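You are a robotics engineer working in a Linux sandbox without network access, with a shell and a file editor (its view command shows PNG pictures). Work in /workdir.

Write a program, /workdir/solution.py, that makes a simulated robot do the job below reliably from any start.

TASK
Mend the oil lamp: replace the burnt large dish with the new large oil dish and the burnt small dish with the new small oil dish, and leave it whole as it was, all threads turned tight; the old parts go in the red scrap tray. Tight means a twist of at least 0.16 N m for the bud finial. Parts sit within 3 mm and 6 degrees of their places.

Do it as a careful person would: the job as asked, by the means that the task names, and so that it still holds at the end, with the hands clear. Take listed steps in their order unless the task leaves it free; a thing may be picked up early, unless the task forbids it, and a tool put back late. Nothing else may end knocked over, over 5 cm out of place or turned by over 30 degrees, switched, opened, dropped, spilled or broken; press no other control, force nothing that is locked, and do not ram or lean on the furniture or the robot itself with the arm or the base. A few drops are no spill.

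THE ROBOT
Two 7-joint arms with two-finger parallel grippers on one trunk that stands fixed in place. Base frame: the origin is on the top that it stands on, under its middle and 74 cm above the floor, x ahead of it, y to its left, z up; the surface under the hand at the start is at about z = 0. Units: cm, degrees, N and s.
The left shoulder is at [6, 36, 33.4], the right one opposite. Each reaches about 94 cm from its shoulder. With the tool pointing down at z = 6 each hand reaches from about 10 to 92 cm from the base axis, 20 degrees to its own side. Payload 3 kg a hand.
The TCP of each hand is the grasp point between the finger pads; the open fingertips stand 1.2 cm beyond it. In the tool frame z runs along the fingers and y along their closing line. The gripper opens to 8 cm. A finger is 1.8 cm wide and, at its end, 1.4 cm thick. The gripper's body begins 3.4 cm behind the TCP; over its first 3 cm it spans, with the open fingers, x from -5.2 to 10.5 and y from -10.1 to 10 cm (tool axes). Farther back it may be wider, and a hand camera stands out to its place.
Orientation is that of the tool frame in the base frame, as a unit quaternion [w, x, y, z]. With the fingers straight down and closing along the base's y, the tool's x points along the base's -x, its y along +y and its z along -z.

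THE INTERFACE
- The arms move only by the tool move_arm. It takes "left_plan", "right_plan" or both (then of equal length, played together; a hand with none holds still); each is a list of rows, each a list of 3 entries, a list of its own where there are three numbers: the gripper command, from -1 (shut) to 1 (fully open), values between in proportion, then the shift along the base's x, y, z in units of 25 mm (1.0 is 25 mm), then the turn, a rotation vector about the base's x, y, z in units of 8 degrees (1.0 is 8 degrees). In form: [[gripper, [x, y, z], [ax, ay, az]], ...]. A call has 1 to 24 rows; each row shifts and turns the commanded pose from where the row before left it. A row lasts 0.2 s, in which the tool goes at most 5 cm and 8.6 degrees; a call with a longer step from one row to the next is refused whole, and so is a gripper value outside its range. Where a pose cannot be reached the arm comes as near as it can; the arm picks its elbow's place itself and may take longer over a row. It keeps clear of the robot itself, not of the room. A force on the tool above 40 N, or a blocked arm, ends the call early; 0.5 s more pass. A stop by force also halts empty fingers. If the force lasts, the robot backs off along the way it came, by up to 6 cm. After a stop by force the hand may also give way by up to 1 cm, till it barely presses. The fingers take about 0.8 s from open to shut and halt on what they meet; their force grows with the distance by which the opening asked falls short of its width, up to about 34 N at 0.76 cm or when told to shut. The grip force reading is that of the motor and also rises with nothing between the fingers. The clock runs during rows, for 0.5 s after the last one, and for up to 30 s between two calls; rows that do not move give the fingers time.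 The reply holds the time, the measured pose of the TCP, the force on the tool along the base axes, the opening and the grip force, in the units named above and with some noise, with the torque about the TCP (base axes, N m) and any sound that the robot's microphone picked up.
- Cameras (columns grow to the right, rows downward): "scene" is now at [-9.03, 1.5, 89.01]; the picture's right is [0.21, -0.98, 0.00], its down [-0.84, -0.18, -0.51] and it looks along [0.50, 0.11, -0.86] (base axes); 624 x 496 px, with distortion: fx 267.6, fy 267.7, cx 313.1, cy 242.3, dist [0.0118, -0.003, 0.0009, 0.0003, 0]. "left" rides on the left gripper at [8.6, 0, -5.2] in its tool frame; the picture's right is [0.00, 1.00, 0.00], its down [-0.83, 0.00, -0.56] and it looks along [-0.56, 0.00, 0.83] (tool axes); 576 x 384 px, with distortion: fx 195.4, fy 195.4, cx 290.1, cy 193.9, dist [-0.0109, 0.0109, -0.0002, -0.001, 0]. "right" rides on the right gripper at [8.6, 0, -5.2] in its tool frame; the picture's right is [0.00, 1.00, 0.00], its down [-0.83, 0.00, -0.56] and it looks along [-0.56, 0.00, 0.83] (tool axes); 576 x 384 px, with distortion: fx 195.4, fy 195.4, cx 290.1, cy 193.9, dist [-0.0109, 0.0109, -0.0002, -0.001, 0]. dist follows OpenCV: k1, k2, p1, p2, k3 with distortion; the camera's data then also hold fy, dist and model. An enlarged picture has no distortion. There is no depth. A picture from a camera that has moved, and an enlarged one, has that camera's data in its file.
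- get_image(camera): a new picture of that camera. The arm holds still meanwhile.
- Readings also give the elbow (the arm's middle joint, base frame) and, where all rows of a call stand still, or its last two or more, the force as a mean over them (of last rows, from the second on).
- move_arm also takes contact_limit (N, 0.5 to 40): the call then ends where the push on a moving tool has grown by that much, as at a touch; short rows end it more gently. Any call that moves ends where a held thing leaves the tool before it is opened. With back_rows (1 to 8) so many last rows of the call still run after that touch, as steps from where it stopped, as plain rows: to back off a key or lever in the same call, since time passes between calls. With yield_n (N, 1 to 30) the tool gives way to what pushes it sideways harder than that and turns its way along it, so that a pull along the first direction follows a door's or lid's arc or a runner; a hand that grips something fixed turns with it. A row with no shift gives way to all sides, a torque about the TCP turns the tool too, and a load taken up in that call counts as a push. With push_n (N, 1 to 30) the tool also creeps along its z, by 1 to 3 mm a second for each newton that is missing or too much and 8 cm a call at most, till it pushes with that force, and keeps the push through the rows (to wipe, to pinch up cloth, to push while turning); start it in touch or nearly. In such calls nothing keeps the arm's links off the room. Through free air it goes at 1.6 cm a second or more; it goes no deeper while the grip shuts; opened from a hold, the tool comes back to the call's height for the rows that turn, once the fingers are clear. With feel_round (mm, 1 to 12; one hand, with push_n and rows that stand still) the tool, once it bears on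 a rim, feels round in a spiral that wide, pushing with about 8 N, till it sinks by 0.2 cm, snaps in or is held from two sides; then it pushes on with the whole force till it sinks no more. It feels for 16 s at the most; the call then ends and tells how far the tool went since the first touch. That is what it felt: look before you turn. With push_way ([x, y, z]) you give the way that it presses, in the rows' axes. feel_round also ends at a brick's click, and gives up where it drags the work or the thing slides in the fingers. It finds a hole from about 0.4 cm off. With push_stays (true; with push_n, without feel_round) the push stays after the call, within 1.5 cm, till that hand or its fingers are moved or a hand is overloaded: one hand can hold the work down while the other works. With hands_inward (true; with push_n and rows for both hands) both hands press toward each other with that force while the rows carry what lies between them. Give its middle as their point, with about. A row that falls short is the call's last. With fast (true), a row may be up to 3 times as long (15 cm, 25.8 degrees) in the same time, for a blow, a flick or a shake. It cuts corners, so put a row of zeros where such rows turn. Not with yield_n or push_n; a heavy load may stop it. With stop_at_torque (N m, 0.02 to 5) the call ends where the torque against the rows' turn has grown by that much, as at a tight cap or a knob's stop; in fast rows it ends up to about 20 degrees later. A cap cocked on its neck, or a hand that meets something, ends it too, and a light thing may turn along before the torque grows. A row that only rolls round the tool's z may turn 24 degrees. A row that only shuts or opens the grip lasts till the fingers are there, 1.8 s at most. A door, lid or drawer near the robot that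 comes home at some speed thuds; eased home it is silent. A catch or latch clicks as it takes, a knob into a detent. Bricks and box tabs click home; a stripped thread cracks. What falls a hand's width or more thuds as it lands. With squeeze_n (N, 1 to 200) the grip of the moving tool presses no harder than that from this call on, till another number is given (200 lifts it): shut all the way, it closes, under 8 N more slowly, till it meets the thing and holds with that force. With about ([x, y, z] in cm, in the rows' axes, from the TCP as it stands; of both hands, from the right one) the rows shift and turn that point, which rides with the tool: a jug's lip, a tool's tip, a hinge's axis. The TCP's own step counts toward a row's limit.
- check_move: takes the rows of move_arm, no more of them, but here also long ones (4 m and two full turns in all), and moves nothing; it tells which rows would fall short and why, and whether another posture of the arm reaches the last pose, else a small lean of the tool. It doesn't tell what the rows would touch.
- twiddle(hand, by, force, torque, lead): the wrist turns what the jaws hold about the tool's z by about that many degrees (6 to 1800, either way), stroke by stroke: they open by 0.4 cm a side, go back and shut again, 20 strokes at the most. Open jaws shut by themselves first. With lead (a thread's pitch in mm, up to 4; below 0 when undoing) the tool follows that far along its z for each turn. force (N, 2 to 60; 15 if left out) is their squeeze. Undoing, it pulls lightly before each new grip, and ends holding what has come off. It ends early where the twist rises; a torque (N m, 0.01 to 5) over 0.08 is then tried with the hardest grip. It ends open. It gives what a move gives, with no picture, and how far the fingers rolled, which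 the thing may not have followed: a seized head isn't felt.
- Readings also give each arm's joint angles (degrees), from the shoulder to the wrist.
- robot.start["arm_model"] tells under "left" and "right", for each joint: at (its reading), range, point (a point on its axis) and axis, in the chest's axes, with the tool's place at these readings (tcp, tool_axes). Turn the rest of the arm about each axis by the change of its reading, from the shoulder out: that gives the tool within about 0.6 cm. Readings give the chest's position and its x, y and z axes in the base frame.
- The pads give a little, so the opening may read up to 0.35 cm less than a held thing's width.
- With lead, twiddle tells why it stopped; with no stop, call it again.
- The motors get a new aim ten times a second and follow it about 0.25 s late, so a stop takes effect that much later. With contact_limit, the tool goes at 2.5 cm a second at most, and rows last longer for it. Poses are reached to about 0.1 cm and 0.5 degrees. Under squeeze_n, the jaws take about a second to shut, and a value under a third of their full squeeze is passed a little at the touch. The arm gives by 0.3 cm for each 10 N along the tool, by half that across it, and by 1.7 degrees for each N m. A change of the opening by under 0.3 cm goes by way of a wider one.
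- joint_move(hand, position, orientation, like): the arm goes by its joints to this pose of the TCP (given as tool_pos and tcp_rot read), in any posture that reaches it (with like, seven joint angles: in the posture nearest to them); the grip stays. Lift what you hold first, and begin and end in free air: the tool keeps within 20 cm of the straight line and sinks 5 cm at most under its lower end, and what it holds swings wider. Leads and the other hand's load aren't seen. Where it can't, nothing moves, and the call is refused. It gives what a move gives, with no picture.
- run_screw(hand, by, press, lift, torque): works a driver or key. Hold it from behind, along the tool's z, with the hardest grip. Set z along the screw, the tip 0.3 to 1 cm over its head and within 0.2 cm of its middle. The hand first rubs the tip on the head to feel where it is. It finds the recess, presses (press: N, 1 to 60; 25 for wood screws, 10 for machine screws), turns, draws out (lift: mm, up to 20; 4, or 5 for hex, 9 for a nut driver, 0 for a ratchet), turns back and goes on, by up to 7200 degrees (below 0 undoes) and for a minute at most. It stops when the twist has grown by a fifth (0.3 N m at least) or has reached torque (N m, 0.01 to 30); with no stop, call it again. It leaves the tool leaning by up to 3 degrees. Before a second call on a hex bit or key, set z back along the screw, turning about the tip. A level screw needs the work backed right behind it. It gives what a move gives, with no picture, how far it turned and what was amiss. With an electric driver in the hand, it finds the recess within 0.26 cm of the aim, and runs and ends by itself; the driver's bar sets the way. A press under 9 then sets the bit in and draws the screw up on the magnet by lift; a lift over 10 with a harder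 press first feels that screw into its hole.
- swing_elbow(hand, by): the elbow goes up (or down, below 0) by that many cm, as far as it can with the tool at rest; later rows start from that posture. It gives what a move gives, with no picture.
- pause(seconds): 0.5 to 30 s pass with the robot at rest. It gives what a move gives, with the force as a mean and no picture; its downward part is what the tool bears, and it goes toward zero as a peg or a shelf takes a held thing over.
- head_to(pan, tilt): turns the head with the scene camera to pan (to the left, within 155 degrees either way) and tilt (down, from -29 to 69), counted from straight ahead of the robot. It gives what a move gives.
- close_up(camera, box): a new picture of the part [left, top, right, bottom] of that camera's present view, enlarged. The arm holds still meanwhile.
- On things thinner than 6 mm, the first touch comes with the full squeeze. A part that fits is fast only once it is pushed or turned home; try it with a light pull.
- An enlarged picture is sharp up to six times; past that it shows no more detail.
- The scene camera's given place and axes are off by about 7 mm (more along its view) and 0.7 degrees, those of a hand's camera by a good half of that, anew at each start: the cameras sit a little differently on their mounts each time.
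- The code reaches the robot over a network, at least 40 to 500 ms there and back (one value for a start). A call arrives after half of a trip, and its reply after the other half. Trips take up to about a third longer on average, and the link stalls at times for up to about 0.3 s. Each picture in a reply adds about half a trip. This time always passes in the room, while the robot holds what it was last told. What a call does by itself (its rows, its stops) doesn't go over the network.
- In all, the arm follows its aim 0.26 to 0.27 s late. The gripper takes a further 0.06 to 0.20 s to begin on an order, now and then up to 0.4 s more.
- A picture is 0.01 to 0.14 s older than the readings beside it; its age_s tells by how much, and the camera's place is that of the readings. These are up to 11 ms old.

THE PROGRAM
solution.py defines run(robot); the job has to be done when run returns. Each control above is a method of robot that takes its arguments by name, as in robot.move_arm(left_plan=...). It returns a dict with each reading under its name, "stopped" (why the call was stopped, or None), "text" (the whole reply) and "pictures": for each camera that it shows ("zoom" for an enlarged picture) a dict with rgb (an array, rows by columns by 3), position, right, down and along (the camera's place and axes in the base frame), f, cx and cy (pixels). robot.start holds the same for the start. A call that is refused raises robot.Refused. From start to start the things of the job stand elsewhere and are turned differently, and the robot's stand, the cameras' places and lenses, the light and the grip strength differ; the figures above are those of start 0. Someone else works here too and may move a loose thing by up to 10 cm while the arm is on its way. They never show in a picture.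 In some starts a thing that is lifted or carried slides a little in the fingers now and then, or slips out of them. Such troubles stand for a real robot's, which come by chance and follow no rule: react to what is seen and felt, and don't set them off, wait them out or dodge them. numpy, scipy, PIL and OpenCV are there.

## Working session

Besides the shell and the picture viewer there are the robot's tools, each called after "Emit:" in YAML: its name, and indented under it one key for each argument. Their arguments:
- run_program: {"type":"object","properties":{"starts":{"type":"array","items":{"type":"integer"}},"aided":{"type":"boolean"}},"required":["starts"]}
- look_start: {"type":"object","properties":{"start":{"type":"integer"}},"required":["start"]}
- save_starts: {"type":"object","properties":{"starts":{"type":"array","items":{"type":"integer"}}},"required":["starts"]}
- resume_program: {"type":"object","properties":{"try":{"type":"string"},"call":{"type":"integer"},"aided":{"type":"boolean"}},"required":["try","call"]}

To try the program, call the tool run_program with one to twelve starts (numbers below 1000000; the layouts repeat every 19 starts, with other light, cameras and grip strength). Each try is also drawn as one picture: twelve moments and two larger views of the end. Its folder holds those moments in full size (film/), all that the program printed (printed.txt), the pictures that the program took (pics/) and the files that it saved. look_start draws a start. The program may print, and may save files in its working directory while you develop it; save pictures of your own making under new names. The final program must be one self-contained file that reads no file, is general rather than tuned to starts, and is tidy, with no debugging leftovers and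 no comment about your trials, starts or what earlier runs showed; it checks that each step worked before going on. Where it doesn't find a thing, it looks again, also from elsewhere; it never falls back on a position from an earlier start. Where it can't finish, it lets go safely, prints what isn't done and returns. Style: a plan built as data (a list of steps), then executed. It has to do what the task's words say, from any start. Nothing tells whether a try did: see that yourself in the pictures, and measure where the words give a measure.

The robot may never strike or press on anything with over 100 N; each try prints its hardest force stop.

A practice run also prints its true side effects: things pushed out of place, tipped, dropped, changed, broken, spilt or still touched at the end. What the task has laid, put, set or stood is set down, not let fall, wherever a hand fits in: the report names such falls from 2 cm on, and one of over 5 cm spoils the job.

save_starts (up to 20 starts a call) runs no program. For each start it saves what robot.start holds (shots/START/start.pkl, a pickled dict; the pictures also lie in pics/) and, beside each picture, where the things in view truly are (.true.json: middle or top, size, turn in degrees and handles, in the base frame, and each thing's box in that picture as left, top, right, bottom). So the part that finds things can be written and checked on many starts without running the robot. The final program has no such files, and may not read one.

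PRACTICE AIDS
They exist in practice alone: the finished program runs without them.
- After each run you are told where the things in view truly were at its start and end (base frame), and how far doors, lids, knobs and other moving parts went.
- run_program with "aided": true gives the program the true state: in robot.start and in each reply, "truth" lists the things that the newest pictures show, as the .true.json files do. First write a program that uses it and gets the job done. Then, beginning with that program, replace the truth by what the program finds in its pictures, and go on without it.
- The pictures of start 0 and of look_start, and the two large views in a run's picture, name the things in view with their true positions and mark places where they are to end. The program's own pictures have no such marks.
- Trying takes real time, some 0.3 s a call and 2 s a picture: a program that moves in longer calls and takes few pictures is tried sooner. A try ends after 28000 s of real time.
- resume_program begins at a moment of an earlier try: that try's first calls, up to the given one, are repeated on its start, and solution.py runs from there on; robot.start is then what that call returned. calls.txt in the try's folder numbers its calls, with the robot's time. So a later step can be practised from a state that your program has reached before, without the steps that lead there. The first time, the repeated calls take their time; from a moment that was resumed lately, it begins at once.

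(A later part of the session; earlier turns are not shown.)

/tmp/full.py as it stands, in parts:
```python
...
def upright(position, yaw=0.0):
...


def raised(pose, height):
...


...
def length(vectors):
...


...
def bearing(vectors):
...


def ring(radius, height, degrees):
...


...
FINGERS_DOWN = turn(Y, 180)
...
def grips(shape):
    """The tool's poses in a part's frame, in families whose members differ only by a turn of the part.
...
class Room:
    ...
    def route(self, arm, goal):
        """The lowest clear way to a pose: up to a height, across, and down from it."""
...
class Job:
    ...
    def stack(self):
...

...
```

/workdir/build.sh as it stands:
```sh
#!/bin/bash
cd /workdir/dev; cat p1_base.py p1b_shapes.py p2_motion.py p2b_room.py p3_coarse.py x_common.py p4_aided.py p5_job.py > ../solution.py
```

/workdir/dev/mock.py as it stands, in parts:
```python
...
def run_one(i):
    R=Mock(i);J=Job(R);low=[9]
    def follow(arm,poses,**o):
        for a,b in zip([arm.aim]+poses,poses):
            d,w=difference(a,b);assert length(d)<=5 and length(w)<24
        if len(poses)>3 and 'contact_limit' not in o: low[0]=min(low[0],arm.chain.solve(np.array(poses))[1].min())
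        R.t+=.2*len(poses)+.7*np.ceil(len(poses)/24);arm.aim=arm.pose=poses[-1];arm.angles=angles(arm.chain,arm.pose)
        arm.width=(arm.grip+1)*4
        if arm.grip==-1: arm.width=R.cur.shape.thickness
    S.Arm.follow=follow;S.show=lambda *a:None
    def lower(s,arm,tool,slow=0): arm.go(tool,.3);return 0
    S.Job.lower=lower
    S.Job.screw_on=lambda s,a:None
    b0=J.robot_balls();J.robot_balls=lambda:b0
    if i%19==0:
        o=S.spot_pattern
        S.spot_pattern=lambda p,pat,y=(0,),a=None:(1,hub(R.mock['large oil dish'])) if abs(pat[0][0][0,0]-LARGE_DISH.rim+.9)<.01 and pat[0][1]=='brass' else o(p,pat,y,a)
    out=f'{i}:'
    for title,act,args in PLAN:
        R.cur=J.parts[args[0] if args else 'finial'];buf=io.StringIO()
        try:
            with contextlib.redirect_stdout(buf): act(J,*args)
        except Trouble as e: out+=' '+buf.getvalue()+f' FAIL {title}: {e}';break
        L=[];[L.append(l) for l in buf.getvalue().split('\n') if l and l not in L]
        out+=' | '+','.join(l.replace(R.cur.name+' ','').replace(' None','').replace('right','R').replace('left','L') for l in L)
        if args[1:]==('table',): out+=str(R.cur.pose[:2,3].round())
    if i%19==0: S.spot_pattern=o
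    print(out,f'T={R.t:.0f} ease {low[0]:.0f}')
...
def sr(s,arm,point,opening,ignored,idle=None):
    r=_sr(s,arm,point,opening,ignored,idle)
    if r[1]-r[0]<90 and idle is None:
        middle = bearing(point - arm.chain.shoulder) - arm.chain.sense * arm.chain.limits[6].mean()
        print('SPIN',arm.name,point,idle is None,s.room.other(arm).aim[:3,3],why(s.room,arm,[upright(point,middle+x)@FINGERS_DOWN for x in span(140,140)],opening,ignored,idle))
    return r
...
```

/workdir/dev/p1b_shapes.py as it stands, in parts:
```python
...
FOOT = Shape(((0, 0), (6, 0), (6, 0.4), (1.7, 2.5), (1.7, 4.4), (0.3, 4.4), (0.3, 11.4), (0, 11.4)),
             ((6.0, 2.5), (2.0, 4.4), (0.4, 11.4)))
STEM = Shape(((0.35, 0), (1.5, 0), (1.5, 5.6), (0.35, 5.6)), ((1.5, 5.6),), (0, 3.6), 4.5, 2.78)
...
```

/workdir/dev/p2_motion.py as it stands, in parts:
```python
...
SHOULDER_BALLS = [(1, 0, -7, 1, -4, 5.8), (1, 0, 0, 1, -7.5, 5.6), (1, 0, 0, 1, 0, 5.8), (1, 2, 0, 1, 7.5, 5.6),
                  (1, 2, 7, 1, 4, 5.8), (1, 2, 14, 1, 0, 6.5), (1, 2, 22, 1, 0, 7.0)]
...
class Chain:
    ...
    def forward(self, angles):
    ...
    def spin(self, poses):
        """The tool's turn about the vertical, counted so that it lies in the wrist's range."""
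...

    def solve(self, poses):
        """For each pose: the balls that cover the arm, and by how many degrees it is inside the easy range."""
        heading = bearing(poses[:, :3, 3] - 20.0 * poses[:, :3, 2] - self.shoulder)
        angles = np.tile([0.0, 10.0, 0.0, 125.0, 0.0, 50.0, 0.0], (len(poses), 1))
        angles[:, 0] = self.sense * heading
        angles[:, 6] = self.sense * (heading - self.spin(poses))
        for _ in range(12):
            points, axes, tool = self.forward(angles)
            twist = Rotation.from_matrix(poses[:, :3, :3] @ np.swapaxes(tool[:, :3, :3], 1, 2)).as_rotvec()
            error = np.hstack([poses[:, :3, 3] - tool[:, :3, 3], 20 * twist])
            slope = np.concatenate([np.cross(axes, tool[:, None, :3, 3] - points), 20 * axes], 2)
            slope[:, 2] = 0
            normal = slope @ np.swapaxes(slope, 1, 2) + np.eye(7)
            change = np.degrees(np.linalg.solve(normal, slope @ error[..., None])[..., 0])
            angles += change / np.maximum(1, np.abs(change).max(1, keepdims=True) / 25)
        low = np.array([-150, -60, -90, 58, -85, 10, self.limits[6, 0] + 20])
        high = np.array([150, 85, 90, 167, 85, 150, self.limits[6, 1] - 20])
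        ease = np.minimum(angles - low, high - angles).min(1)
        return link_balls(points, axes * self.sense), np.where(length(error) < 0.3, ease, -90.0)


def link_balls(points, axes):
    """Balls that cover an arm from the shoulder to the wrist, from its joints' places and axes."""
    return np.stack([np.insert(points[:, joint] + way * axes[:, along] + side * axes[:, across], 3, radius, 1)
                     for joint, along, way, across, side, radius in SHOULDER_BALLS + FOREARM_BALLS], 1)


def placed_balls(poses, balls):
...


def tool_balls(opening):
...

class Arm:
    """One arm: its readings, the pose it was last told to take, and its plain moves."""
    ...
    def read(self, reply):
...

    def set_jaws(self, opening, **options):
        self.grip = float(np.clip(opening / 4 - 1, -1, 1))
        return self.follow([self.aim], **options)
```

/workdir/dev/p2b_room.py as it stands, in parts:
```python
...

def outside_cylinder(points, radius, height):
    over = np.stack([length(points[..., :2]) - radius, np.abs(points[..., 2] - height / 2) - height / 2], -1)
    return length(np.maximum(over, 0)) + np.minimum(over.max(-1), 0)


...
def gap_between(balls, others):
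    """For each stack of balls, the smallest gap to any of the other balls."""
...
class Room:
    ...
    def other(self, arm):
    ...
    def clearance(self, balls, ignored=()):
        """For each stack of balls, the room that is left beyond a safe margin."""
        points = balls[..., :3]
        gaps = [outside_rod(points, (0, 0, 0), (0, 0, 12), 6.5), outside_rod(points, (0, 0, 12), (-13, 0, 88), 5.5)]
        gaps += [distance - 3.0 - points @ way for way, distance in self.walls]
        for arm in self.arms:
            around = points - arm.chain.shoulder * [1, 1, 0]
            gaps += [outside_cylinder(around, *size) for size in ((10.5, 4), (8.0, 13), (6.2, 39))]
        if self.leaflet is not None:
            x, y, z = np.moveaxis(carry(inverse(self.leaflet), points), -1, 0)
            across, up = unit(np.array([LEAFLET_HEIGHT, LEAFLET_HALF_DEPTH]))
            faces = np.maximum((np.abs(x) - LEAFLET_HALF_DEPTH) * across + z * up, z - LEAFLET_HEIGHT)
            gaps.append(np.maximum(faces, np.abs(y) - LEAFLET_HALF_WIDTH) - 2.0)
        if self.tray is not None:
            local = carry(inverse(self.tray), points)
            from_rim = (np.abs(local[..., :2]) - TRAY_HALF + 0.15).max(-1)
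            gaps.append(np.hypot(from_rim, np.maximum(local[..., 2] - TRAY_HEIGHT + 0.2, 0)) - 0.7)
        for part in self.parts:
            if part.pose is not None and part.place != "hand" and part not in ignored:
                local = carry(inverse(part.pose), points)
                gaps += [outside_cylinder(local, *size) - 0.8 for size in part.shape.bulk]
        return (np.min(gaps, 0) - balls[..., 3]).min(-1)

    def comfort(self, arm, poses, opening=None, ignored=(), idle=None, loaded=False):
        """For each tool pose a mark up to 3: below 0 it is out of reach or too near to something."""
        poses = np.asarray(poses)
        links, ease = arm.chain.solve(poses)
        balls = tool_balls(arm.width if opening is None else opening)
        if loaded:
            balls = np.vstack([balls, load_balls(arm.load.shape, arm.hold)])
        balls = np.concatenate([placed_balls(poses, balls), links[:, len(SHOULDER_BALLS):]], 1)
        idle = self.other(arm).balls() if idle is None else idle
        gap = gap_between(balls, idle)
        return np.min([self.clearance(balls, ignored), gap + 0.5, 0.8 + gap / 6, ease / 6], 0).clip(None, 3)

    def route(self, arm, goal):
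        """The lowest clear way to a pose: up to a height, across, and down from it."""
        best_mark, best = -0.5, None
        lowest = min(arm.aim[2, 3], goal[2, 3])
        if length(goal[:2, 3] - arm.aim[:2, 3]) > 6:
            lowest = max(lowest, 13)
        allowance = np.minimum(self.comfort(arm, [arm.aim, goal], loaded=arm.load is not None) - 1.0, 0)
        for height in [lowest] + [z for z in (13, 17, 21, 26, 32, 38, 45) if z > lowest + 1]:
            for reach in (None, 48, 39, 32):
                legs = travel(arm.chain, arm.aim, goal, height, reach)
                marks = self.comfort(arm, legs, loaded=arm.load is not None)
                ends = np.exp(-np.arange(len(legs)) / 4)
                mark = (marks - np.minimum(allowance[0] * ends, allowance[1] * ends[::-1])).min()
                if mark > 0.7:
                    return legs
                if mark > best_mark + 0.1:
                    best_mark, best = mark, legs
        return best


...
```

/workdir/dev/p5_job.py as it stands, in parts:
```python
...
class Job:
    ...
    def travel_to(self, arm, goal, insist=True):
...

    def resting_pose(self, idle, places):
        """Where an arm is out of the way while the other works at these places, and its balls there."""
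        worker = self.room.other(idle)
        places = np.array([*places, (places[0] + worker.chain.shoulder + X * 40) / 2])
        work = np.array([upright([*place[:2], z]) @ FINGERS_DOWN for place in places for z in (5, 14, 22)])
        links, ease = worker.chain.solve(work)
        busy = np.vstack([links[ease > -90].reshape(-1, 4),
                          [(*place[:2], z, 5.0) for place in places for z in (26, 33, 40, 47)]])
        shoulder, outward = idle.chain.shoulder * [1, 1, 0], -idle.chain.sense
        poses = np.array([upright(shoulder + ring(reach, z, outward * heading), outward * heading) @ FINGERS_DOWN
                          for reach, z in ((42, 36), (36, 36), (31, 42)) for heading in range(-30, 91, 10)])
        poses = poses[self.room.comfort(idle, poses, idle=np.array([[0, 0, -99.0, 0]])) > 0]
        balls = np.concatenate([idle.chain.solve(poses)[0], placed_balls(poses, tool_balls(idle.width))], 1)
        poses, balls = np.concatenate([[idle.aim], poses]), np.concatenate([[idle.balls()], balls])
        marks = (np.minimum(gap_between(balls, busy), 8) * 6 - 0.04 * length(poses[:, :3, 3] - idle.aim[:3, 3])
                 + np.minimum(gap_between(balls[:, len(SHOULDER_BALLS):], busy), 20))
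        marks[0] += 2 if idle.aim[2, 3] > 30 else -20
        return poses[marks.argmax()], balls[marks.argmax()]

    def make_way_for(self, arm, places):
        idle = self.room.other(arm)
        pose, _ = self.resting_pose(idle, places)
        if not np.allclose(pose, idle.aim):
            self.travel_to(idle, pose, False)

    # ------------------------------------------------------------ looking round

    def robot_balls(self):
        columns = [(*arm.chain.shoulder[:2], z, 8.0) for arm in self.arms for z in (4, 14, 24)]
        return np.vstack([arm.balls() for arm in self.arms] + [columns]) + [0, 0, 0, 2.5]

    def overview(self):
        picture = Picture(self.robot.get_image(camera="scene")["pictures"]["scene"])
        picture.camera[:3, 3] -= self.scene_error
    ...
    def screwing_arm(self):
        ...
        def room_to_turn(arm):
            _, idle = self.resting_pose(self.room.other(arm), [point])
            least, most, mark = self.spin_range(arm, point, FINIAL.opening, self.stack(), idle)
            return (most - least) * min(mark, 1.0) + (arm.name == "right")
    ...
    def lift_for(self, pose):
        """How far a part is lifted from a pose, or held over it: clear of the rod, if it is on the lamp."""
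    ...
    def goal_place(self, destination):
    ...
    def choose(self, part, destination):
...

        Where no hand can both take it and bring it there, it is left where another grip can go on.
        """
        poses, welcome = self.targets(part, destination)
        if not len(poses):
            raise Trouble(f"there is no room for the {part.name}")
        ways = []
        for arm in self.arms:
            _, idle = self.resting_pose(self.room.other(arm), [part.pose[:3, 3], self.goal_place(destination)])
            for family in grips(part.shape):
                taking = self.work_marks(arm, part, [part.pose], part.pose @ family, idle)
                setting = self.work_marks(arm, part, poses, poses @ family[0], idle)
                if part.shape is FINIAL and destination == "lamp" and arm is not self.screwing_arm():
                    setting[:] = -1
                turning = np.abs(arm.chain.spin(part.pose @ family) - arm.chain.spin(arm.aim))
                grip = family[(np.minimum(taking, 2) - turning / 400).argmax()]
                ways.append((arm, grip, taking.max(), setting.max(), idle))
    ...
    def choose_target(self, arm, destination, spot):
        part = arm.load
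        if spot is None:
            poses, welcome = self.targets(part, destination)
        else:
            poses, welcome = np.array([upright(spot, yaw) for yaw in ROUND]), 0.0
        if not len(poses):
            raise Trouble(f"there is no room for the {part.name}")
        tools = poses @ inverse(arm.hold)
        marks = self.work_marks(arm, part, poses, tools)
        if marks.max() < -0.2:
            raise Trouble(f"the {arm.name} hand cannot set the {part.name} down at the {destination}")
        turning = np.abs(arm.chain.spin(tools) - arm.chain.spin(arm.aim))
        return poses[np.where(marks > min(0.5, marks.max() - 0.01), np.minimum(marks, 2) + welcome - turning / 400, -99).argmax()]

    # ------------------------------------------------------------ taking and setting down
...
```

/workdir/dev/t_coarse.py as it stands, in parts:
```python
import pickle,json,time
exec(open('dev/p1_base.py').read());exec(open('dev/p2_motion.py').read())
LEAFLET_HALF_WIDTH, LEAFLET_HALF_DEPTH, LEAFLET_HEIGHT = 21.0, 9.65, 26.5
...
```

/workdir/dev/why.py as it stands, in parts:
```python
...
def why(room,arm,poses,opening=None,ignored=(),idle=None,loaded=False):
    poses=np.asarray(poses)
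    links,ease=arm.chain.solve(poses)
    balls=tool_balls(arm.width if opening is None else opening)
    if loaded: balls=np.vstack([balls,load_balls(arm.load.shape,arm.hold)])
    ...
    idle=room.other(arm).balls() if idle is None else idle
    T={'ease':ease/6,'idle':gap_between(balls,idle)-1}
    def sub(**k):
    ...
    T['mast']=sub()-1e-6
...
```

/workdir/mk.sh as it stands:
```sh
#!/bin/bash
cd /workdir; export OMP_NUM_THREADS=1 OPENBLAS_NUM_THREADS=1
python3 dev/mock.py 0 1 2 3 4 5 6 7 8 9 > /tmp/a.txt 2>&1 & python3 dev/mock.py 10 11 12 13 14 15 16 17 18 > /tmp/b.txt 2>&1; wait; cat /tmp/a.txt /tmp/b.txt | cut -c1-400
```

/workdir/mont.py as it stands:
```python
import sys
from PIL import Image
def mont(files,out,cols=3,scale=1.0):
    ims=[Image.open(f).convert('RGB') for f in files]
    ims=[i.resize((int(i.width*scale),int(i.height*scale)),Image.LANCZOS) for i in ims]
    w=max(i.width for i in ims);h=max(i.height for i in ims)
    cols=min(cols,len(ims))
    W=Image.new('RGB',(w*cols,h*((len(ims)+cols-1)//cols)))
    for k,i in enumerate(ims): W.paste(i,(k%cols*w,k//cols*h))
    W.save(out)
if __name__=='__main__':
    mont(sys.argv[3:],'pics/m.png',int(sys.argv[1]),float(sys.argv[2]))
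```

Emit:
run_program:
  starts: [16]
  aided: true

```text
start 16: the program ran to its end; ended at 54 s after 27 calls; force stops 0; side effects: none; picture: runs/014_start16/film.png
truly, at the start (base frame, cm): oil lamp foot middle [21.3, -31.3, 5.7], turned -107.0 degrees; large oil dish middle [16.1, -10.5, 1.0], turned -29.0 degrees; small oil dish middle [17.2, 8.2, 1.0], turned -49.0 degrees; bud finial middle [21.3, -31.3, 13.5], turned -107.0 degrees; burnt large dish middle [21.0, -31.2, 5.4], turned -107.0 degrees; burnt small dish middle [21.1, -31.2, 11.3], turned -107.0 degrees; leaflet middle [57.5, -33.6, 13.3], turned -89.0 degrees
truly, at the end (base frame, cm): oil lamp foot middle [21.3, -31.3, 5.7], turned -107.0 degrees; large oil dish middle [16.1, -10.5, 1.0], turned -29.0 degrees; small oil dish middle [17.2, 8.2, 1.0], turned -49.0 degrees; bud finial middle [21.3, -31.3, 13.5], turned -107.0 degrees; burnt large dish middle [21.0, -31.2, 5.4], turned -107.0 degrees; burnt small dish middle [21.1, -31.2, 11.3], turned -107.0 degrees; leaflet middle [57.5, -33.6, 13.3], turned -89.0 degrees; red scrap tray middle [24.0, -56.0, 1.1], turned -90.0 degrees
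0.2 -0.6  0.6] M [-0.01  0.03  0.  ] w 3.99 [ 34  48  58  90 -43  67 -60] 
go [ 21.36 -31.37  13.85] err [ 0.06 -0.07  0.05] [ 0.1  0.  -0.1] F [ 0.7  0.1 -0.2] M [-0.01  0.02 -0.02] w 3.99 [ 26  76  79  88 -75  80 -49] 
CHECK left hand would fall short: row 5, 6, 7, 8, 9, 10, 11 (row 5: the arm would meet the other arm; short by 0.0 cm and 13.0 degrees; no clear posture reaches the last pose from here; it does with the tool turned by [-11.0, 10.0, 0.0] degrees about the base axes)
CHECK left hand would fall short: row 5, 6, 7 (row 5: the arm would meet the other arm; short by 0.0 cm and 6.0 degrees; no clear posture reaches the last pose from here; it does with the tool turned by [-11.0, 10.0, 0.0] degrees about the base axes)
spin -145 [ 21.36 -31.42  13.77] err [ 0.06 -0.12 -0.03] [ 0.1  0.  -0.2] F [-0.5 -0.2  0.1] M [-0.01 -0.01  0.  ] w 3.99 [ 26  76  78  88 -75  79 -34] 
spin -130 [ 21.37 -31.43  13.81] err [ 0.07 -0.13  0.01] [0.2 0.2 0.1] F [ 0.3 -0.9 -0.5] M [ 0.   -0.03  0.01] w 3.99 [ 26  75  78  88 -74  79 -20] 
spin -115 [ 21.35 -31.41  13.92] err [ 0.05 -0.11  0.12] [ 0.   0.2 -0.1] F [ 0.4  0.4 -0.2] M [ 0.04  0.02 -0.02] w 3.99 [ 26  75  78  88 -74  79  -5] 
spin -100 [ 21.33 -31.38  13.81] err [ 0.03 -0.08  0.01] [0.1 0.2 0. ] F [-0.3  0.1  0. ] M [-0.02  0.    0.02] w 3.99 [ 25  77  80  88 -76  80  11] 
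spin -97 [ 21.35 -31.41  13.78] err [0. 0. 0.] [0. 0. 0.] F [0.7 0.2 1.6] M [ 0.02 -0.03  0.06] w 3.99 [ 25  77  79  88 -76  80  14] out of reach
 [ 18.98 -71.73  36.  ] err [-0.02 -0.02  0.  ] [0.  0.  0.2] F [ 0.18 -0.02  0.36] M [-0.02 -0.02  0.  ] w 3.99 [-16 -46 -45 143 -32  75  28] 
go [ 21.4  -31.37  17.22] err [0. 0. 0.] [0. 0. 0.] F [-0.3 -0.6  0.5] M [-0.01  0.   -0.01] w 3.99 [ 25  74  81  88 -73  82  13] out of reach
left [ 21.4  -31.37  17.21] err [0. 0. 0.] [0. 0. 0.] F [0.  0.8 0.6] M [ 0.03 -0.03  0.02] w 3.99 [ 25  74  81  88 -73  82  13] out of reach
 [ 18.98 -71.73  36.  ] err [-0.02 -0.02  0.  ] [0.  0.  0.2] F [-0.13  0.21  0.33] M [ 0.   -0.01  0.  ] w 3.99 [-16 -46 -45 143 -32  75  28] 
 [ 18.98 -71.73  36.  ] err [-0.02 -0.02  0.  ] [0.  0.  0.2] F [ 0.   -0.13 -0.14] M [ 0.02  0.   -0.01] w 3.99 [-16 -46 -45 143 -32  75  28] 
 [ 18.98 -71.73  36.  ] err [-0.02 -0.02  0.  ] [0.  0.  0.2] F [-0.15 -0.01 -0.03] M [-0.01  0.02 -0.03] w 3.99 [-16 -46 -45 143 -32  75  28] 
right [ 48.29 -51.22  29.83] err [ 0.    0.17 -0.17] [0.  0.  0.1] F [ 0.56  0.29 -0.2 ] M [ 0.01 -0.01  0.04] w 3.99 [ 24 -20 -42 140 -16  56  12]
```

```bash
cd /workdir && head -9 runs/014_start16/printed.txt | cut -c1-400; ls runs/014_start16/pics; python3 mont.py 2 1.2 runs/014_start16/pics/*scene.png
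```

```text
right [ 19.12 -71.96  36.2 ] err [ 0.12 -0.25  0.2 ] [0.2 0.1 0.2] F [-1.03 -0.18 -0.14] M [ 0.02 -0.01  0.01] w 3.99 [-38 -35 -28 144 -16  69  14] 
jm [ 19.   -71.67  36.01] err [0.   0.04 0.01] [0.1 0.1 0.2] F [ 1.  -0.3  0.1] M [0.02 0.02 0.01] w 3.99 [-16 -46 -45 143 -32  75  28] 
0.02, 0.02, 0.01]
right_grip_width: 3.99
right_gripper_force: 0.1
right_joint angles: [-16.1, -45.8, -45.0, 143.1, -31.5, 75.4, 27.7]
right_elbow: [-13.47, -36.46, 59.55]
chest position: [-0.0, -0.0, 33.41]
chest axes: [[1.0, 0.0, 0.0], [0.0, 1.0, 0.0], [0.0, 0.0, 1.0]]
000_left.json
000_left.png
000_right.json
000_right.png
000_scene.json
000_scene.png
011_scene.json
011_scene.png
014_scene.json
014_scene.png
016_scene.json
016_scene.png
026_scene.json
026_scene.png
```

View /workdir/pics/m.png

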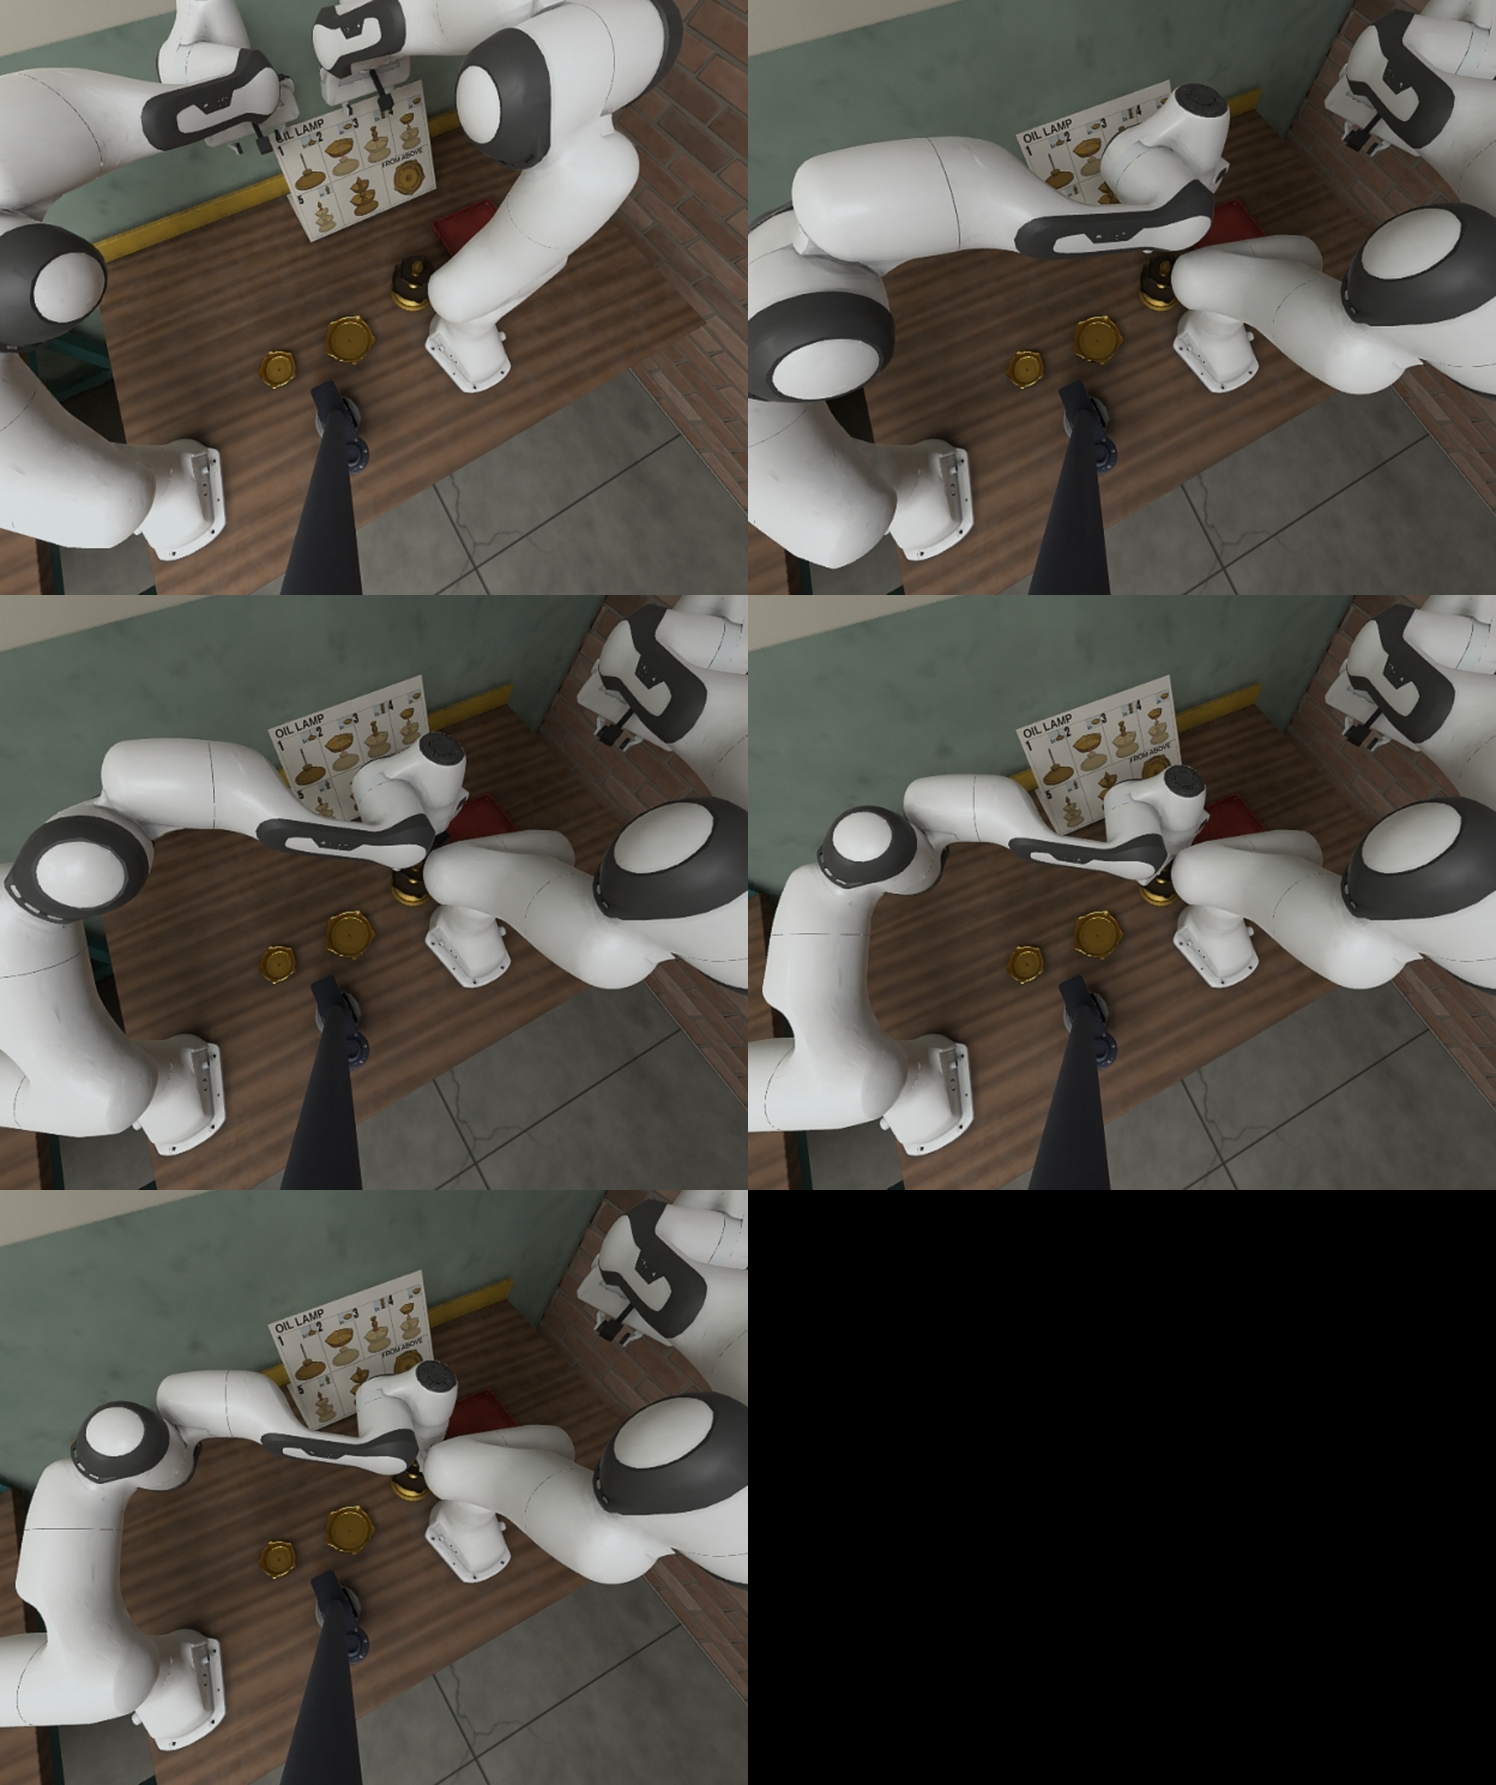

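```bash
cd /workdir && sed -n 10,17p runs/014_start16/printed.txt | cut -c1-400; cat runs/014_start16/calls.txt | cut -c1-120 | head -12
```

```text
head pan, tilt: [-26.9, 65.8]
left [ 31.56 -21.28  29.97] err [ 0.26  0.02 -0.03] [ 0.1 -0.2  0.1] F [ 0.3  1.1 -0.1] M [-0.02  0.02  0.03] w 3.99 [  38   18   32  103  -10   62 -107] 
CHECK left hand would fall short: row 14, 15 (row 14: the arm would meet the robot's body; short by 0.5 cm and 0.0 degrees; no clear posture reaches the last pose from here)
CHECK every row is in reach
go [ 21.42 -31.27  29.76] err [ 0.12  0.03 -0.24] [-0.1  0.1 -0.3] F [ 0.1 -0.2  0.3] M [-0.03  0.02 -0.03] w 3.99 [ 53  30  30  86 -16  68 -74] 
go [ 21.38 -31.23  21.01] err [0.08 0.07 0.01] [-0.2  0.2 -0.3] F [ 0.2 -0.6  0.6] M [-0.01  0.03  0.  ] w 3.99 [ 34  48  58  90 -43  67 -60] 
go [ 21.36 -31.37  13.85] err [ 0.06 -0.07  0.05] [ 0.1  0.  -0.1] F [ 0.7  0.1 -0.2] M [-0.01  0.02 -0.02] w 3.99 [ 26  76  79  88 -75  80 -49] 
CHECK left hand would fall short: row 5, 6, 7, 8, 9, 10, 11 (row 5: the arm would meet the other arm; short by 0.0 cm and 13.0 degrees; no clear posture reaches the last pose from here; it does with the tool turned by [-11.0, 10.0, 0.0] degrees about the base axes)
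1 4.3 s move_arm
2 5.9 s joint_move
3 11.6 s move_arm
4 13.4 s move_arm
5 13.7 s check_move
6 14.0 s check_move
7 20.6 s move_arm
8 20.9 s get_image
9 26.4 s move_arm
10 26.7 s get_image
11 31.4 s move_arm
12 31.7 s get_image
```

```bash
cd /workdir && python3 - <<'E'
s=open('dev/p2_motion.py').read()
a=s.index("    def solve(self, poses):");b=s.index("def link_balls")
s=s[:a]+'''    def solve(self, poses, facing=None):
        """For each pose: the balls that cover the arm, how many degrees it is inside the easy range, its angles.

        The shoulder faces the given way, or else the wrist.
        """
        heading = bearing(poses[:, :3, 3] - 20.0 * poses[:, :3, 2] - self.shoulder)
        angles = np.tile([0.0, -10.0, 0.0, 125.0, 0.0, 60.0, 0.0], (len(poses), 1))
        angles[:, 0] = self.sense * (heading if facing is None else facing)
        angles[:, 2] = self.sense * heading - angles[:, 0]
        angles[:, 6] = self.sense * (heading - self.spin(poses))
        for _ in range(12):
            points, axes, tool = self.forward(angles)
            twist = Rotation.from_matrix(poses[:, :3, :3] @ np.swapaxes(tool[:, :3, :3], 1, 2)).as_rotvec()
            error = np.hstack([poses[:, :3, 3] - tool[:, :3, 3], 20 * twist])
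            slope = np.concatenate([np.cross(axes, tool[:, None, :3, 3] - points), 20 * axes], 2)
            slope[:, 2 if facing is None else 0] = 0
            normal = slope @ np.swapaxes(slope, 1, 2) + np.eye(7)
            change = np.degrees(np.linalg.solve(normal, slope @ error[..., None])[..., 0])
            angles += change / np.maximum(1, np.abs(change).max(1, keepdims=True) / 25)
        low = np.array([-120, -75, -100, 58, -85, 10, self.limits[6, 0] + 20])
        high = np.array([120, 85, 100, 167, 85, 150, self.limits[6, 1] - 20])
        ease = np.minimum(angles - low, high - angles).min(1)
        return link_balls(points, axes * self.sense), np.where(length(error) < 0.3, ease, -90.0), angles


'''+s[b:]
s=s.replace('''    def set_jaws(''','''    def face(self, way):
        """Turn the shoulder's narrow side a certain way, with the hand staying where it is."""
        _, ease, angles = self.chain.solve(self.aim[None], way)
        if ease[0] > 0 and abs(angles[0, 0] - self.angles[0]) > 10:
            x, y, z, w = Rotation.from_matrix(self.aim[:3, :3]).as_quat().tolist()
            self.read(self.robot.joint_move(hand=self.name, position=self.aim[:3, 3].tolist(),
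                                            orientation=[w, x, y, z], like=angles[0].tolist()))
            self.aim = self.pose

    def set_jaws(''')
open('dev/p2_motion.py','w').write(s)
s=open('dev/p2b_room.py').read()
s=s.replace("(8.0, 13), (6.2, 39)","(8.5, 13), (7.5, 36)").replace("links, ease = arm","links, ease, _ = arm")
a=s.index("        balls = np.concatenate([placed_balls(poses, balls), links");b=s.index("    def route")
s=s[:a]+'''        hand, forearm = placed_balls(poses, balls), links[:, len(SHOULDER_BALLS):]
        idle = self.other(arm).balls() if idle is None else idle
        gap = np.minimum(gap_between(hand, idle) - 2.0, gap_between(forearm, idle) + ELBOW_GIVE)
        room = self.clearance(np.concatenate([hand, forearm], 1), ignored)
        return np.min([room, gap, 0.8 + gap / 6, ease / 6], 0).clip(None, 3)

'''+s[b:]
s=s.replace("def outside_cylinder","ELBOW_GIVE = 3.0    # an arm swings its forearm this far round the other arm by itself\n\n\ndef outside_cylinder",1)
open('dev/p2b_room.py','w').write(s)
s=open('dev/p5_job.py').read()
a=s.index("    def resting_pose");b=s.index("    # ------------------------------------------------------------ looking round")
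s=s[:a]+'''    def resting_pose(self, idle, places):
        """How an arm keeps out of the way while the other works at these places: pose, balls, shoulder's way."""
        worker = self.room.other(idle)
        shoulder, outward = idle.chain.shoulder * [1, 1, 0], -idle.chain.sense
        places = np.array([*places, (places[0] + worker.chain.shoulder + X * 40) / 2]) * [1, 1, 0]
        nearest = min(places - shoulder, key=length)
        facing = bearing(nearest) + outward * 20 if length(nearest) < 27 else None
        work = np.array([upright(place + Z * z) @ FINGERS_DOWN for place in places for z in (5, 14, 22)])
        links, ease, _ = worker.chain.solve(work)
        busy = np.vstack([links[ease > -90].reshape(-1, 4),
                          [(*place[:2], z, 5.0) for place in places for z in (26, 33, 40, 47)]])
        poses = np.array([upright(shoulder + ring(reach, z, outward * heading), outward * heading) @ FINGERS_DOWN
                          for reach, z in ((42, 36), (36, 36), (31, 42))
                          for heading in range(-30 if facing is None else 30, 81, 10)])
        links, ease, _ = idle.chain.solve(poses, facing)
        usable = (ease > 0) & (self.room.comfort(idle, poses, idle=np.array([[0, 0, -99.0, 0]])) > 0)
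        balls = np.concatenate([links, placed_balls(poses, tool_balls(idle.width))], 1)
        poses, balls = np.concatenate([[idle.aim], poses[usable]]), np.concatenate([[idle.balls()], balls[usable]])
        marks = (np.minimum(gap_between(balls[:, len(SHOULDER_BALLS):], busy), 20)
                 - 0.04 * length(poses[:, :3, 3] - idle.aim[:3, 3]))
        marks[0] += 2 if idle.aim[2, 3] > 30 and facing is None else -99
        return poses[marks.argmax()], balls[marks.argmax()], facing

    def make_way_for(self, arm, places):
        idle = self.room.other(arm)
        pose, _, facing = self.resting_pose(idle, places)
        if not np.allclose(pose, idle.aim, atol=0.5):
            self.travel_to(idle, pose, False)
        if facing is not None:
            idle.face(facing)

'''+s[b:]
s=s.replace("_, idle = self.resting_pose(self.room.other(arm), [point])","idle = self.resting_pose(self.room.other(arm), [point])[1]")
s=s.replace("_, idle = self.resting_pose(self.room.other(arm), [part.pose[:3, 3], self.goal_place(destination)])","idle = self.resting_pose(self.room.other(arm), [part.pose[:3, 3], self.goal_place(destination)])[1]")
open('dev/p5_job.py','w').write(s)
s=open('dev/why.py').read().replace("links,ease=","links,ease,_=").replace("gap_between(balls,idle)-1","np.minimum(gap_between(balls[:,:-8],idle)-2,gap_between(balls[:,-8:],idle)+3)");open('dev/why.py','w').write(s)
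s=open('dev/mock.py').read()
s=s.replace("    S.Arm.follow=follow;","    def face(arm,way): arm.angles=arm.chain.solve(arm.aim[None],way)[2][0]\n    S.Arm.face=face\n    S.Arm.follow=follow;").replace("if r[1]-r[0]<90 and idle is None:","if 0:")
open('dev/mock.py','w').write(s)
E
./build.sh; ./mk.sh
```

```text
0: |  | stroke 270.0 | [ 57. -21.] | L tray | R table[36.  9.] | L tray | L lamp | R lamp | L lamp | R lamp T=322 ease 1
1: |  | stroke 270.0 | [30. 21.] | R tray | L table[ 33. -33.] | R tray | L lamp,R lamp | L lamp  FAIL fit the new small dish: no hand can bring the new small dish to the lamp T=265 ease 4
2: |  | stroke 270.0 | [ 63. -63.] | R tray | R table[ 48. -69.] | R tray | L lamp | R lamp | L lamp | R lamp T=285 ease 6
3: |  | stroke 270.0 | [51. -6.] | R tray | L table[60. 24.] | R tray | L lamp,R lamp | L lamp | L lamp | L lamp T=297 ease 4
4: |  | stroke 270.0 | [ 54. -15.] | R tray | L table[ 30. -36.] | R tray | R lamp,L lamp | L lamp  FAIL fit the new small dish: no hand can bring the new small dish to the lamp T=254 ease -2
5: |  | stroke 270.0 | [51.  6.] | R tray | L table[54. 21.] | R tray  FAIL fit the new large dish: no hand can bring the new large dish to the lamp T=196 ease -14
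6: |  | stroke 270.0 | [ 51. -18.] | R tray | L table[39. -6.] | R tray | R lamp,L lamp | L lamp | L lamp | L lamp T=289 ease -7
7: |  | stroke 270.0 | [60. 30.] | R tray | L table[39. -3.] | L tray | L lamp | L lamp | R lamp | L lamp T=311 ease -4
8: |  | stroke 270.0 | [ 48. -18.] | R tray | L table[39. -6.] | R tray | L lamp | L lamp | L lamp | L lamp T=284 ease -11
9: |  | stroke 270.0 | [63. 30.] | L tray | L table,ROUTE L [ 27.96 -42.12   7.4 ] -17.999999999999986 [ 35.2 -21.1  17. ] -13.999999999999986 other [ 13.29 -77.35  36.  ],[('idle', -0.9), ('idle', -0.9), ('idle', -2.3), ('idle', -3.5), ('ease', -4.3), ('ease', -4.3)] [('bases', 1.1), ('foot', 3.6)][42. -3.] | L tray | L lamp | L lamp | L lamp | L lamp T=275 ease 2
10: |  | stroke 270.0 | [ 42. -12.] | L tray | L table[60. 39.] | L tray | L lamp | L lamp | R lamp | L lamp T=311 ease 4
11: |  | stroke 270.0 | [30. 12.] | R tray | R table[18. 15.] | R tray | R lamp | R lamp | R lamp | R lamp T=268 ease 6
12: |  | stroke 270.0 | [33. 27.] | R tray | R table[ 63. -24.] | R tray | R lamp | R lamp | L lamp | R lamp T=278 ease -7
13: |  | stroke 270.0 ROUTE right [39.7  -9.9  18.92] 217.73000893672955 [27.  27.   8.2] 186.73000893672952 other [35.11 25.41 42.  ]
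[('leaflet', -4.3), ('leaflet', -0.5), ('idle', -7.8), ('idle', -7.8), ('idle', -10.9), ('idle', -10.9)] [('ease', 1.5), ('leaflet', 2.8)]
ROUTE right [39.7  -9.9  18.92] 217.73000893672955 [27.  27.   8.2] 186.73000893672952 other [35.11 25.41 42.  ]
[('leaflet', -4.3), ('leaflet', -0.5), ('idle', -7.8), ('idle', -7.8), ('idle', -11.6), ('idle', -11.6)] [('ease', 1.5), ('leaflet', 2.8)]
 FAIL stand the finial aside: no clear way for the right hand T=91 ease 9
14: |  | stroke 270.0 | [51.  6.] | R tray | L table[63. 15.] | R tray | L lamp | L lamp | L lamp | L lamp T=292 ease 1
15: |  | stroke 270.0 | [36. -9.] | L table [27. 12.  0.],R tray | L table[57. 15.] | R tray | L lamp | L lamp | L lamp | L lamp T=332 ease 3
16: |   FAIL unscrew the finial: there is no room to turn the finial T=35 ease 9
17: |  | stroke 270.0 | [57. 18.] | R tray | L table[39. -3.] | R tray | L lamp | L lamp | L lamp | L lamp T=286 ease -9
18: |  | stroke 270.0 | [57. 18.] | R tray | L table[36. -9.] | R tray | L lamp | L lamp | L lamp | L lamp T=298 ease -17
```

```bash
cd /workdir && cat > /tmp/t.py <<'E'
import sys;sys.path[:0]=['.','dev']
import mock
from mock import *
_c=Job.choose
def choose(s,part,dest):
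    try: return _c(s,part,dest)
    except Trouble:
        for arm in s.arms:
            idle=s.resting_pose(s.room.other(arm),[part.pose[:3,3],s.goal_place(dest)])
            print(arm.name,'idle at',idle[0][:3,3],file=sys.stderr)
            for fam in grips(part.shape):
                T=part.pose@fam
                print(bearing(T[:,:3,3]-part.pose[:3,3]).round(),why(s.room,arm,T,1.4,[part],idle[1]),file=sys.stderr)
        raise
Job.choose=choose
_s=Job.strokes
def st(s,arm):
    try: return _s(s,arm)
    except Trouble:
        p=s.foot.pose[:3,3]+Z*13.8
        print(s.room.other(arm).angles,s.room.other(arm).aim[:3,3],why(s.room,arm,[upright(p,x)@FINGERS_DOWN for x in range(-230,-90,15)],4,s.stack()),file=sys.stderr);raise
Job.strokes=st
for i in map(int,sys.argv[1:]): run_one(i)
E
python3 /tmp/t.py 1 4 5 16 2>&1 | grep -v FAIL
```

```text
left idle at [ 33.01 -68.16  36.  ]
[  36.  108.  180. -108.  -36.] [('ease', -16.1), ('ease', -10.4), ('bases', -2.3), ('mast', -3.2), ('ease', -1.1)]
[  36.  108.  180. -108.  -36.] [('ease', -6.1), ('ease', -10.4), ('bases', -2.3), ('mast', -3.2), ('ease', -1.1)]
right idle at [ 37.8 -13.3  17. ]
[  36.  108.  180. -108.  -36.] [('mast', -0.6), ('bases', -7.6), ('mast', -8.0), ('ease', -18.0), ('mast', 0.1)]
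[  36.  108.  180. -108.  -36.] [('ease', -8.3), ('bases', -7.6), ('mast', -8.0), ('ease', -3.5), ('ease', -3.7)]
left idle at [ 11.38 -66.53  42.  ]
[  36.  108.  180. -108.  -36.] [('ease', -15.7), ('ease', -10.5), ('bases', -2.2), ('mast', -2.6), ('ease', -0.9)]
[  36.  108.  180. -108.  -36.] [('ease', -4.7), ('ease', -10.5), ('bases', -2.1), ('mast', -2.6), ('ease', -0.9)]
right idle at [ 32.6 -17.4  17. ]
[  36.  108.  180. -108.  -36.] [('idle', -3.0), ('bases', -8.8), ('mast', -6.9), ('mast', -9.7), ('idle', -1.6)]
[  36.  108.  180. -108.  -36.] [('bases', -4.5), ('bases', -8.8), ('mast', -6.9), ('mast', -9.7), ('ease', -4.0)]
left idle at [ 18.31 -69.84  36.  ]
[  36.  108.  180. -108.  -36.] [('leaflet', -4.1), ('foot', -1.8), ('bases', -3.1), ('ease', -15.0), ('ease', -15.0)]
[  36.  108.  180. -108.  -36.] [('leaflet', -4.1), ('foot', -1.8), ('bases', -3.1), ('ease', -15.0), ('ease', -15.0)]
right idle at [45.47 21.63 36.  ]
[  36.  108.  180. -108.  -36.] [('leaflet', -4.1), ('foot', -1.8), ('ease', -14.7), ('ease', -2.6), ('leaflet', -2.7)]
[  36.  108.  180. -108.  -36.] [('leaflet', -4.1), ('foot', -1.8), ('ease', -14.7), ('ease', -13.3), ('leaflet', -2.7)]
[ 29.99 -23.5    0.   138.84   0.    64.66  -0.  ] [42.37 15.   36.  ] [('ease', -5.8), ('ease', -5.8), ('ease', -5.8), ('ease', -5.8), ('ease', -5.8), ('ease', -5.8), ('ease', -5.8), ('ease', -5.8), ('ease', -5.8), ('ease', -5.8)]
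```

```bash
cd /workdir && python3 - <<'E'
s=open('dev/p5_job.py').read()
s=s.replace("for heading in range(-30 if facing is None else 30, 81, 10)])","for heading in range(-30, 81, 10)])")
s=s.replace('''        return poses[np.where(marks > min(0.5, marks.max() - 0.01), np.minimum(marks, 2) + welcome - turning / 400, -99).argmax()]
''','''        merit = np.minimum(marks, 2) + np.minimum(marks, 0.5) * 20 + welcome - turning / 400
        for _ in range(6):
            best = merit.argmax()
            if self.room.route(arm, raised(tools[best], self.lift_for(poses[best]))):
                break
            merit[length(tools[:, :3, 3] - tools[best, :3, 3]) < 4] -= 5
        return poses[best]
''')
open('dev/p5_job.py','w').write(s)
s=open('dev/p1b_shapes.py').read()
s=s.replace("((6.0, 2.5), (2.0, 4.4), (0.4, 11.4))","((6.0, 0.7), (4.8, 1.5), (3.4, 2.6), (1.9, 4.4), (0.4, 11.4))")
open('dev/p1b_shapes.py','w').write(s)
s=open('/tmp/t.py').read()
s=s.replace("        print(s.room.other(arm).angles","        arm=s.arms[0];print(s.resting_pose(s.arms[1],[p])[::2]);s.make_way_for(arm,[p]);print(s.room.other(arm).angles")
open('/tmp/t.py','w').write(s)
E
./build.sh; python3 /tmp/t.py 1 4 5 13 16 2>&1 | cut -c1-400
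```

```text
left idle at [ 18.31 -69.84  36.  ]
[  36.  108.  180. -108.  -36.] [('leaflet', -4.1), ('ease', -1.5), ('bases', -3.1), ('ease', -15.0), ('ease', -15.0)]
[  36.  108.  180. -108.  -36.] [('leaflet', -4.1), ('ease', -1.5), ('bases', -3.1), ('ease', -15.0), ('ease', -15.0)]
right idle at [45.47 21.63 36.  ]
[  36.  108.  180. -108.  -36.] [('leaflet', -4.1), ('foot', -0.8), ('ease', -14.7), ('ease', -2.6), ('leaflet', -2.7)]
[  36.  108.  180. -108.  -36.] [('leaflet', -4.1), ('foot', -0.8), ('ease', -14.7), ('ease', -13.3), ('leaflet', -2.7)]
[ -2.92 -70.04 -40.85 142.41 -38.55  99.39  43.22] [ 16.6  -65.13  42.  ] [('bases', -1.0), ('idle', -1.0), ('idle', -1.0), ('idle', -1.0), ('idle', -1.0), ('idle', -1.0), ('idle', -1.0), ('idle', -1.0), ('idle', -1.0), ('bases', -1.1)]
1: |  | stroke 270.0 | [30. 21.] | R tray | L table[ 33. -33.] | R tray | L lamp,R lamp | L lamp | R table [18. -9.  0.],R lamp | R lamp T=313 ease 4
4: |  | stroke 270.0 | [ 54. -15.] | R tray | L table[ 30. -36.] | R tray | R lamp,L lamp | L lamp | R lamp | L lamp T=308 ease -2
5: |  | stroke 270.0 | [51.  6.] | R tray | L table[54. 21.] | R tray  FAIL fit the new large dish: no hand can bring the new large dish to the lamp T=195 ease -14
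13: |  | stroke 270.0 | ROUTE R [39.7  -9.9  18.92] 217.73000893672955 [27.  27.   8.2] 186.73000893672952 other [35.11 25.41 42.  ],[('leaflet', -4.3), ('leaflet', -0.5), ('idle', -7.8), ('idle', -7.8), ('idle', -10.9), ('idle', -10.9)] [('ease', 1.5), ('leaflet', 2.8)][ 63. -63.] | R tray | R table[27. 27.] | R tray | L lamp stem right lamp None
ROUTE right [ 45.45 -50.35  36.  ] -20.000000000000007 [27.  27.   8.6] -10.000000000000014 other [42.35 15.01 36.  ]
[('idle', -3.3), ('idle', -1.6), ('idle', -8.4), ('idle', -6.6), ('idle', -10.6), ('idle', -7.7)] [('ease', 4.7), ('stem', 0.9)]
ROUTE right [ 45.45 -50.35  36.  ] -20.000000000000007 [27.  27.   8.6] -10.000000000000014 other [42.35 15.01 36.  ]
[('idle', -3.3), ('idle', -1.6), ('idle', -8.4), ('idle', -6.6), ('idle', -10.6), ('idle', -7.7)] [('ease', 4.7), ('stem', 0.9)]
 FAIL fit the stem: no clear way for the right hand T=223 ease 7
16: |  (array([[ -0.34,   0.94,   0.  ,  16.6 ],
       [  0.94,   0.34,  -0.  , -65.13],
       [ -0.  ,   0.  ,  -1.  ,  42.  ],
       [  0.  ,   0.  ,   0.  ,   1.  ]]), np.float64(-2.923589715138384))
 FAIL unscrew the finial: there is no room to turn the finial T=36 ease 9
```

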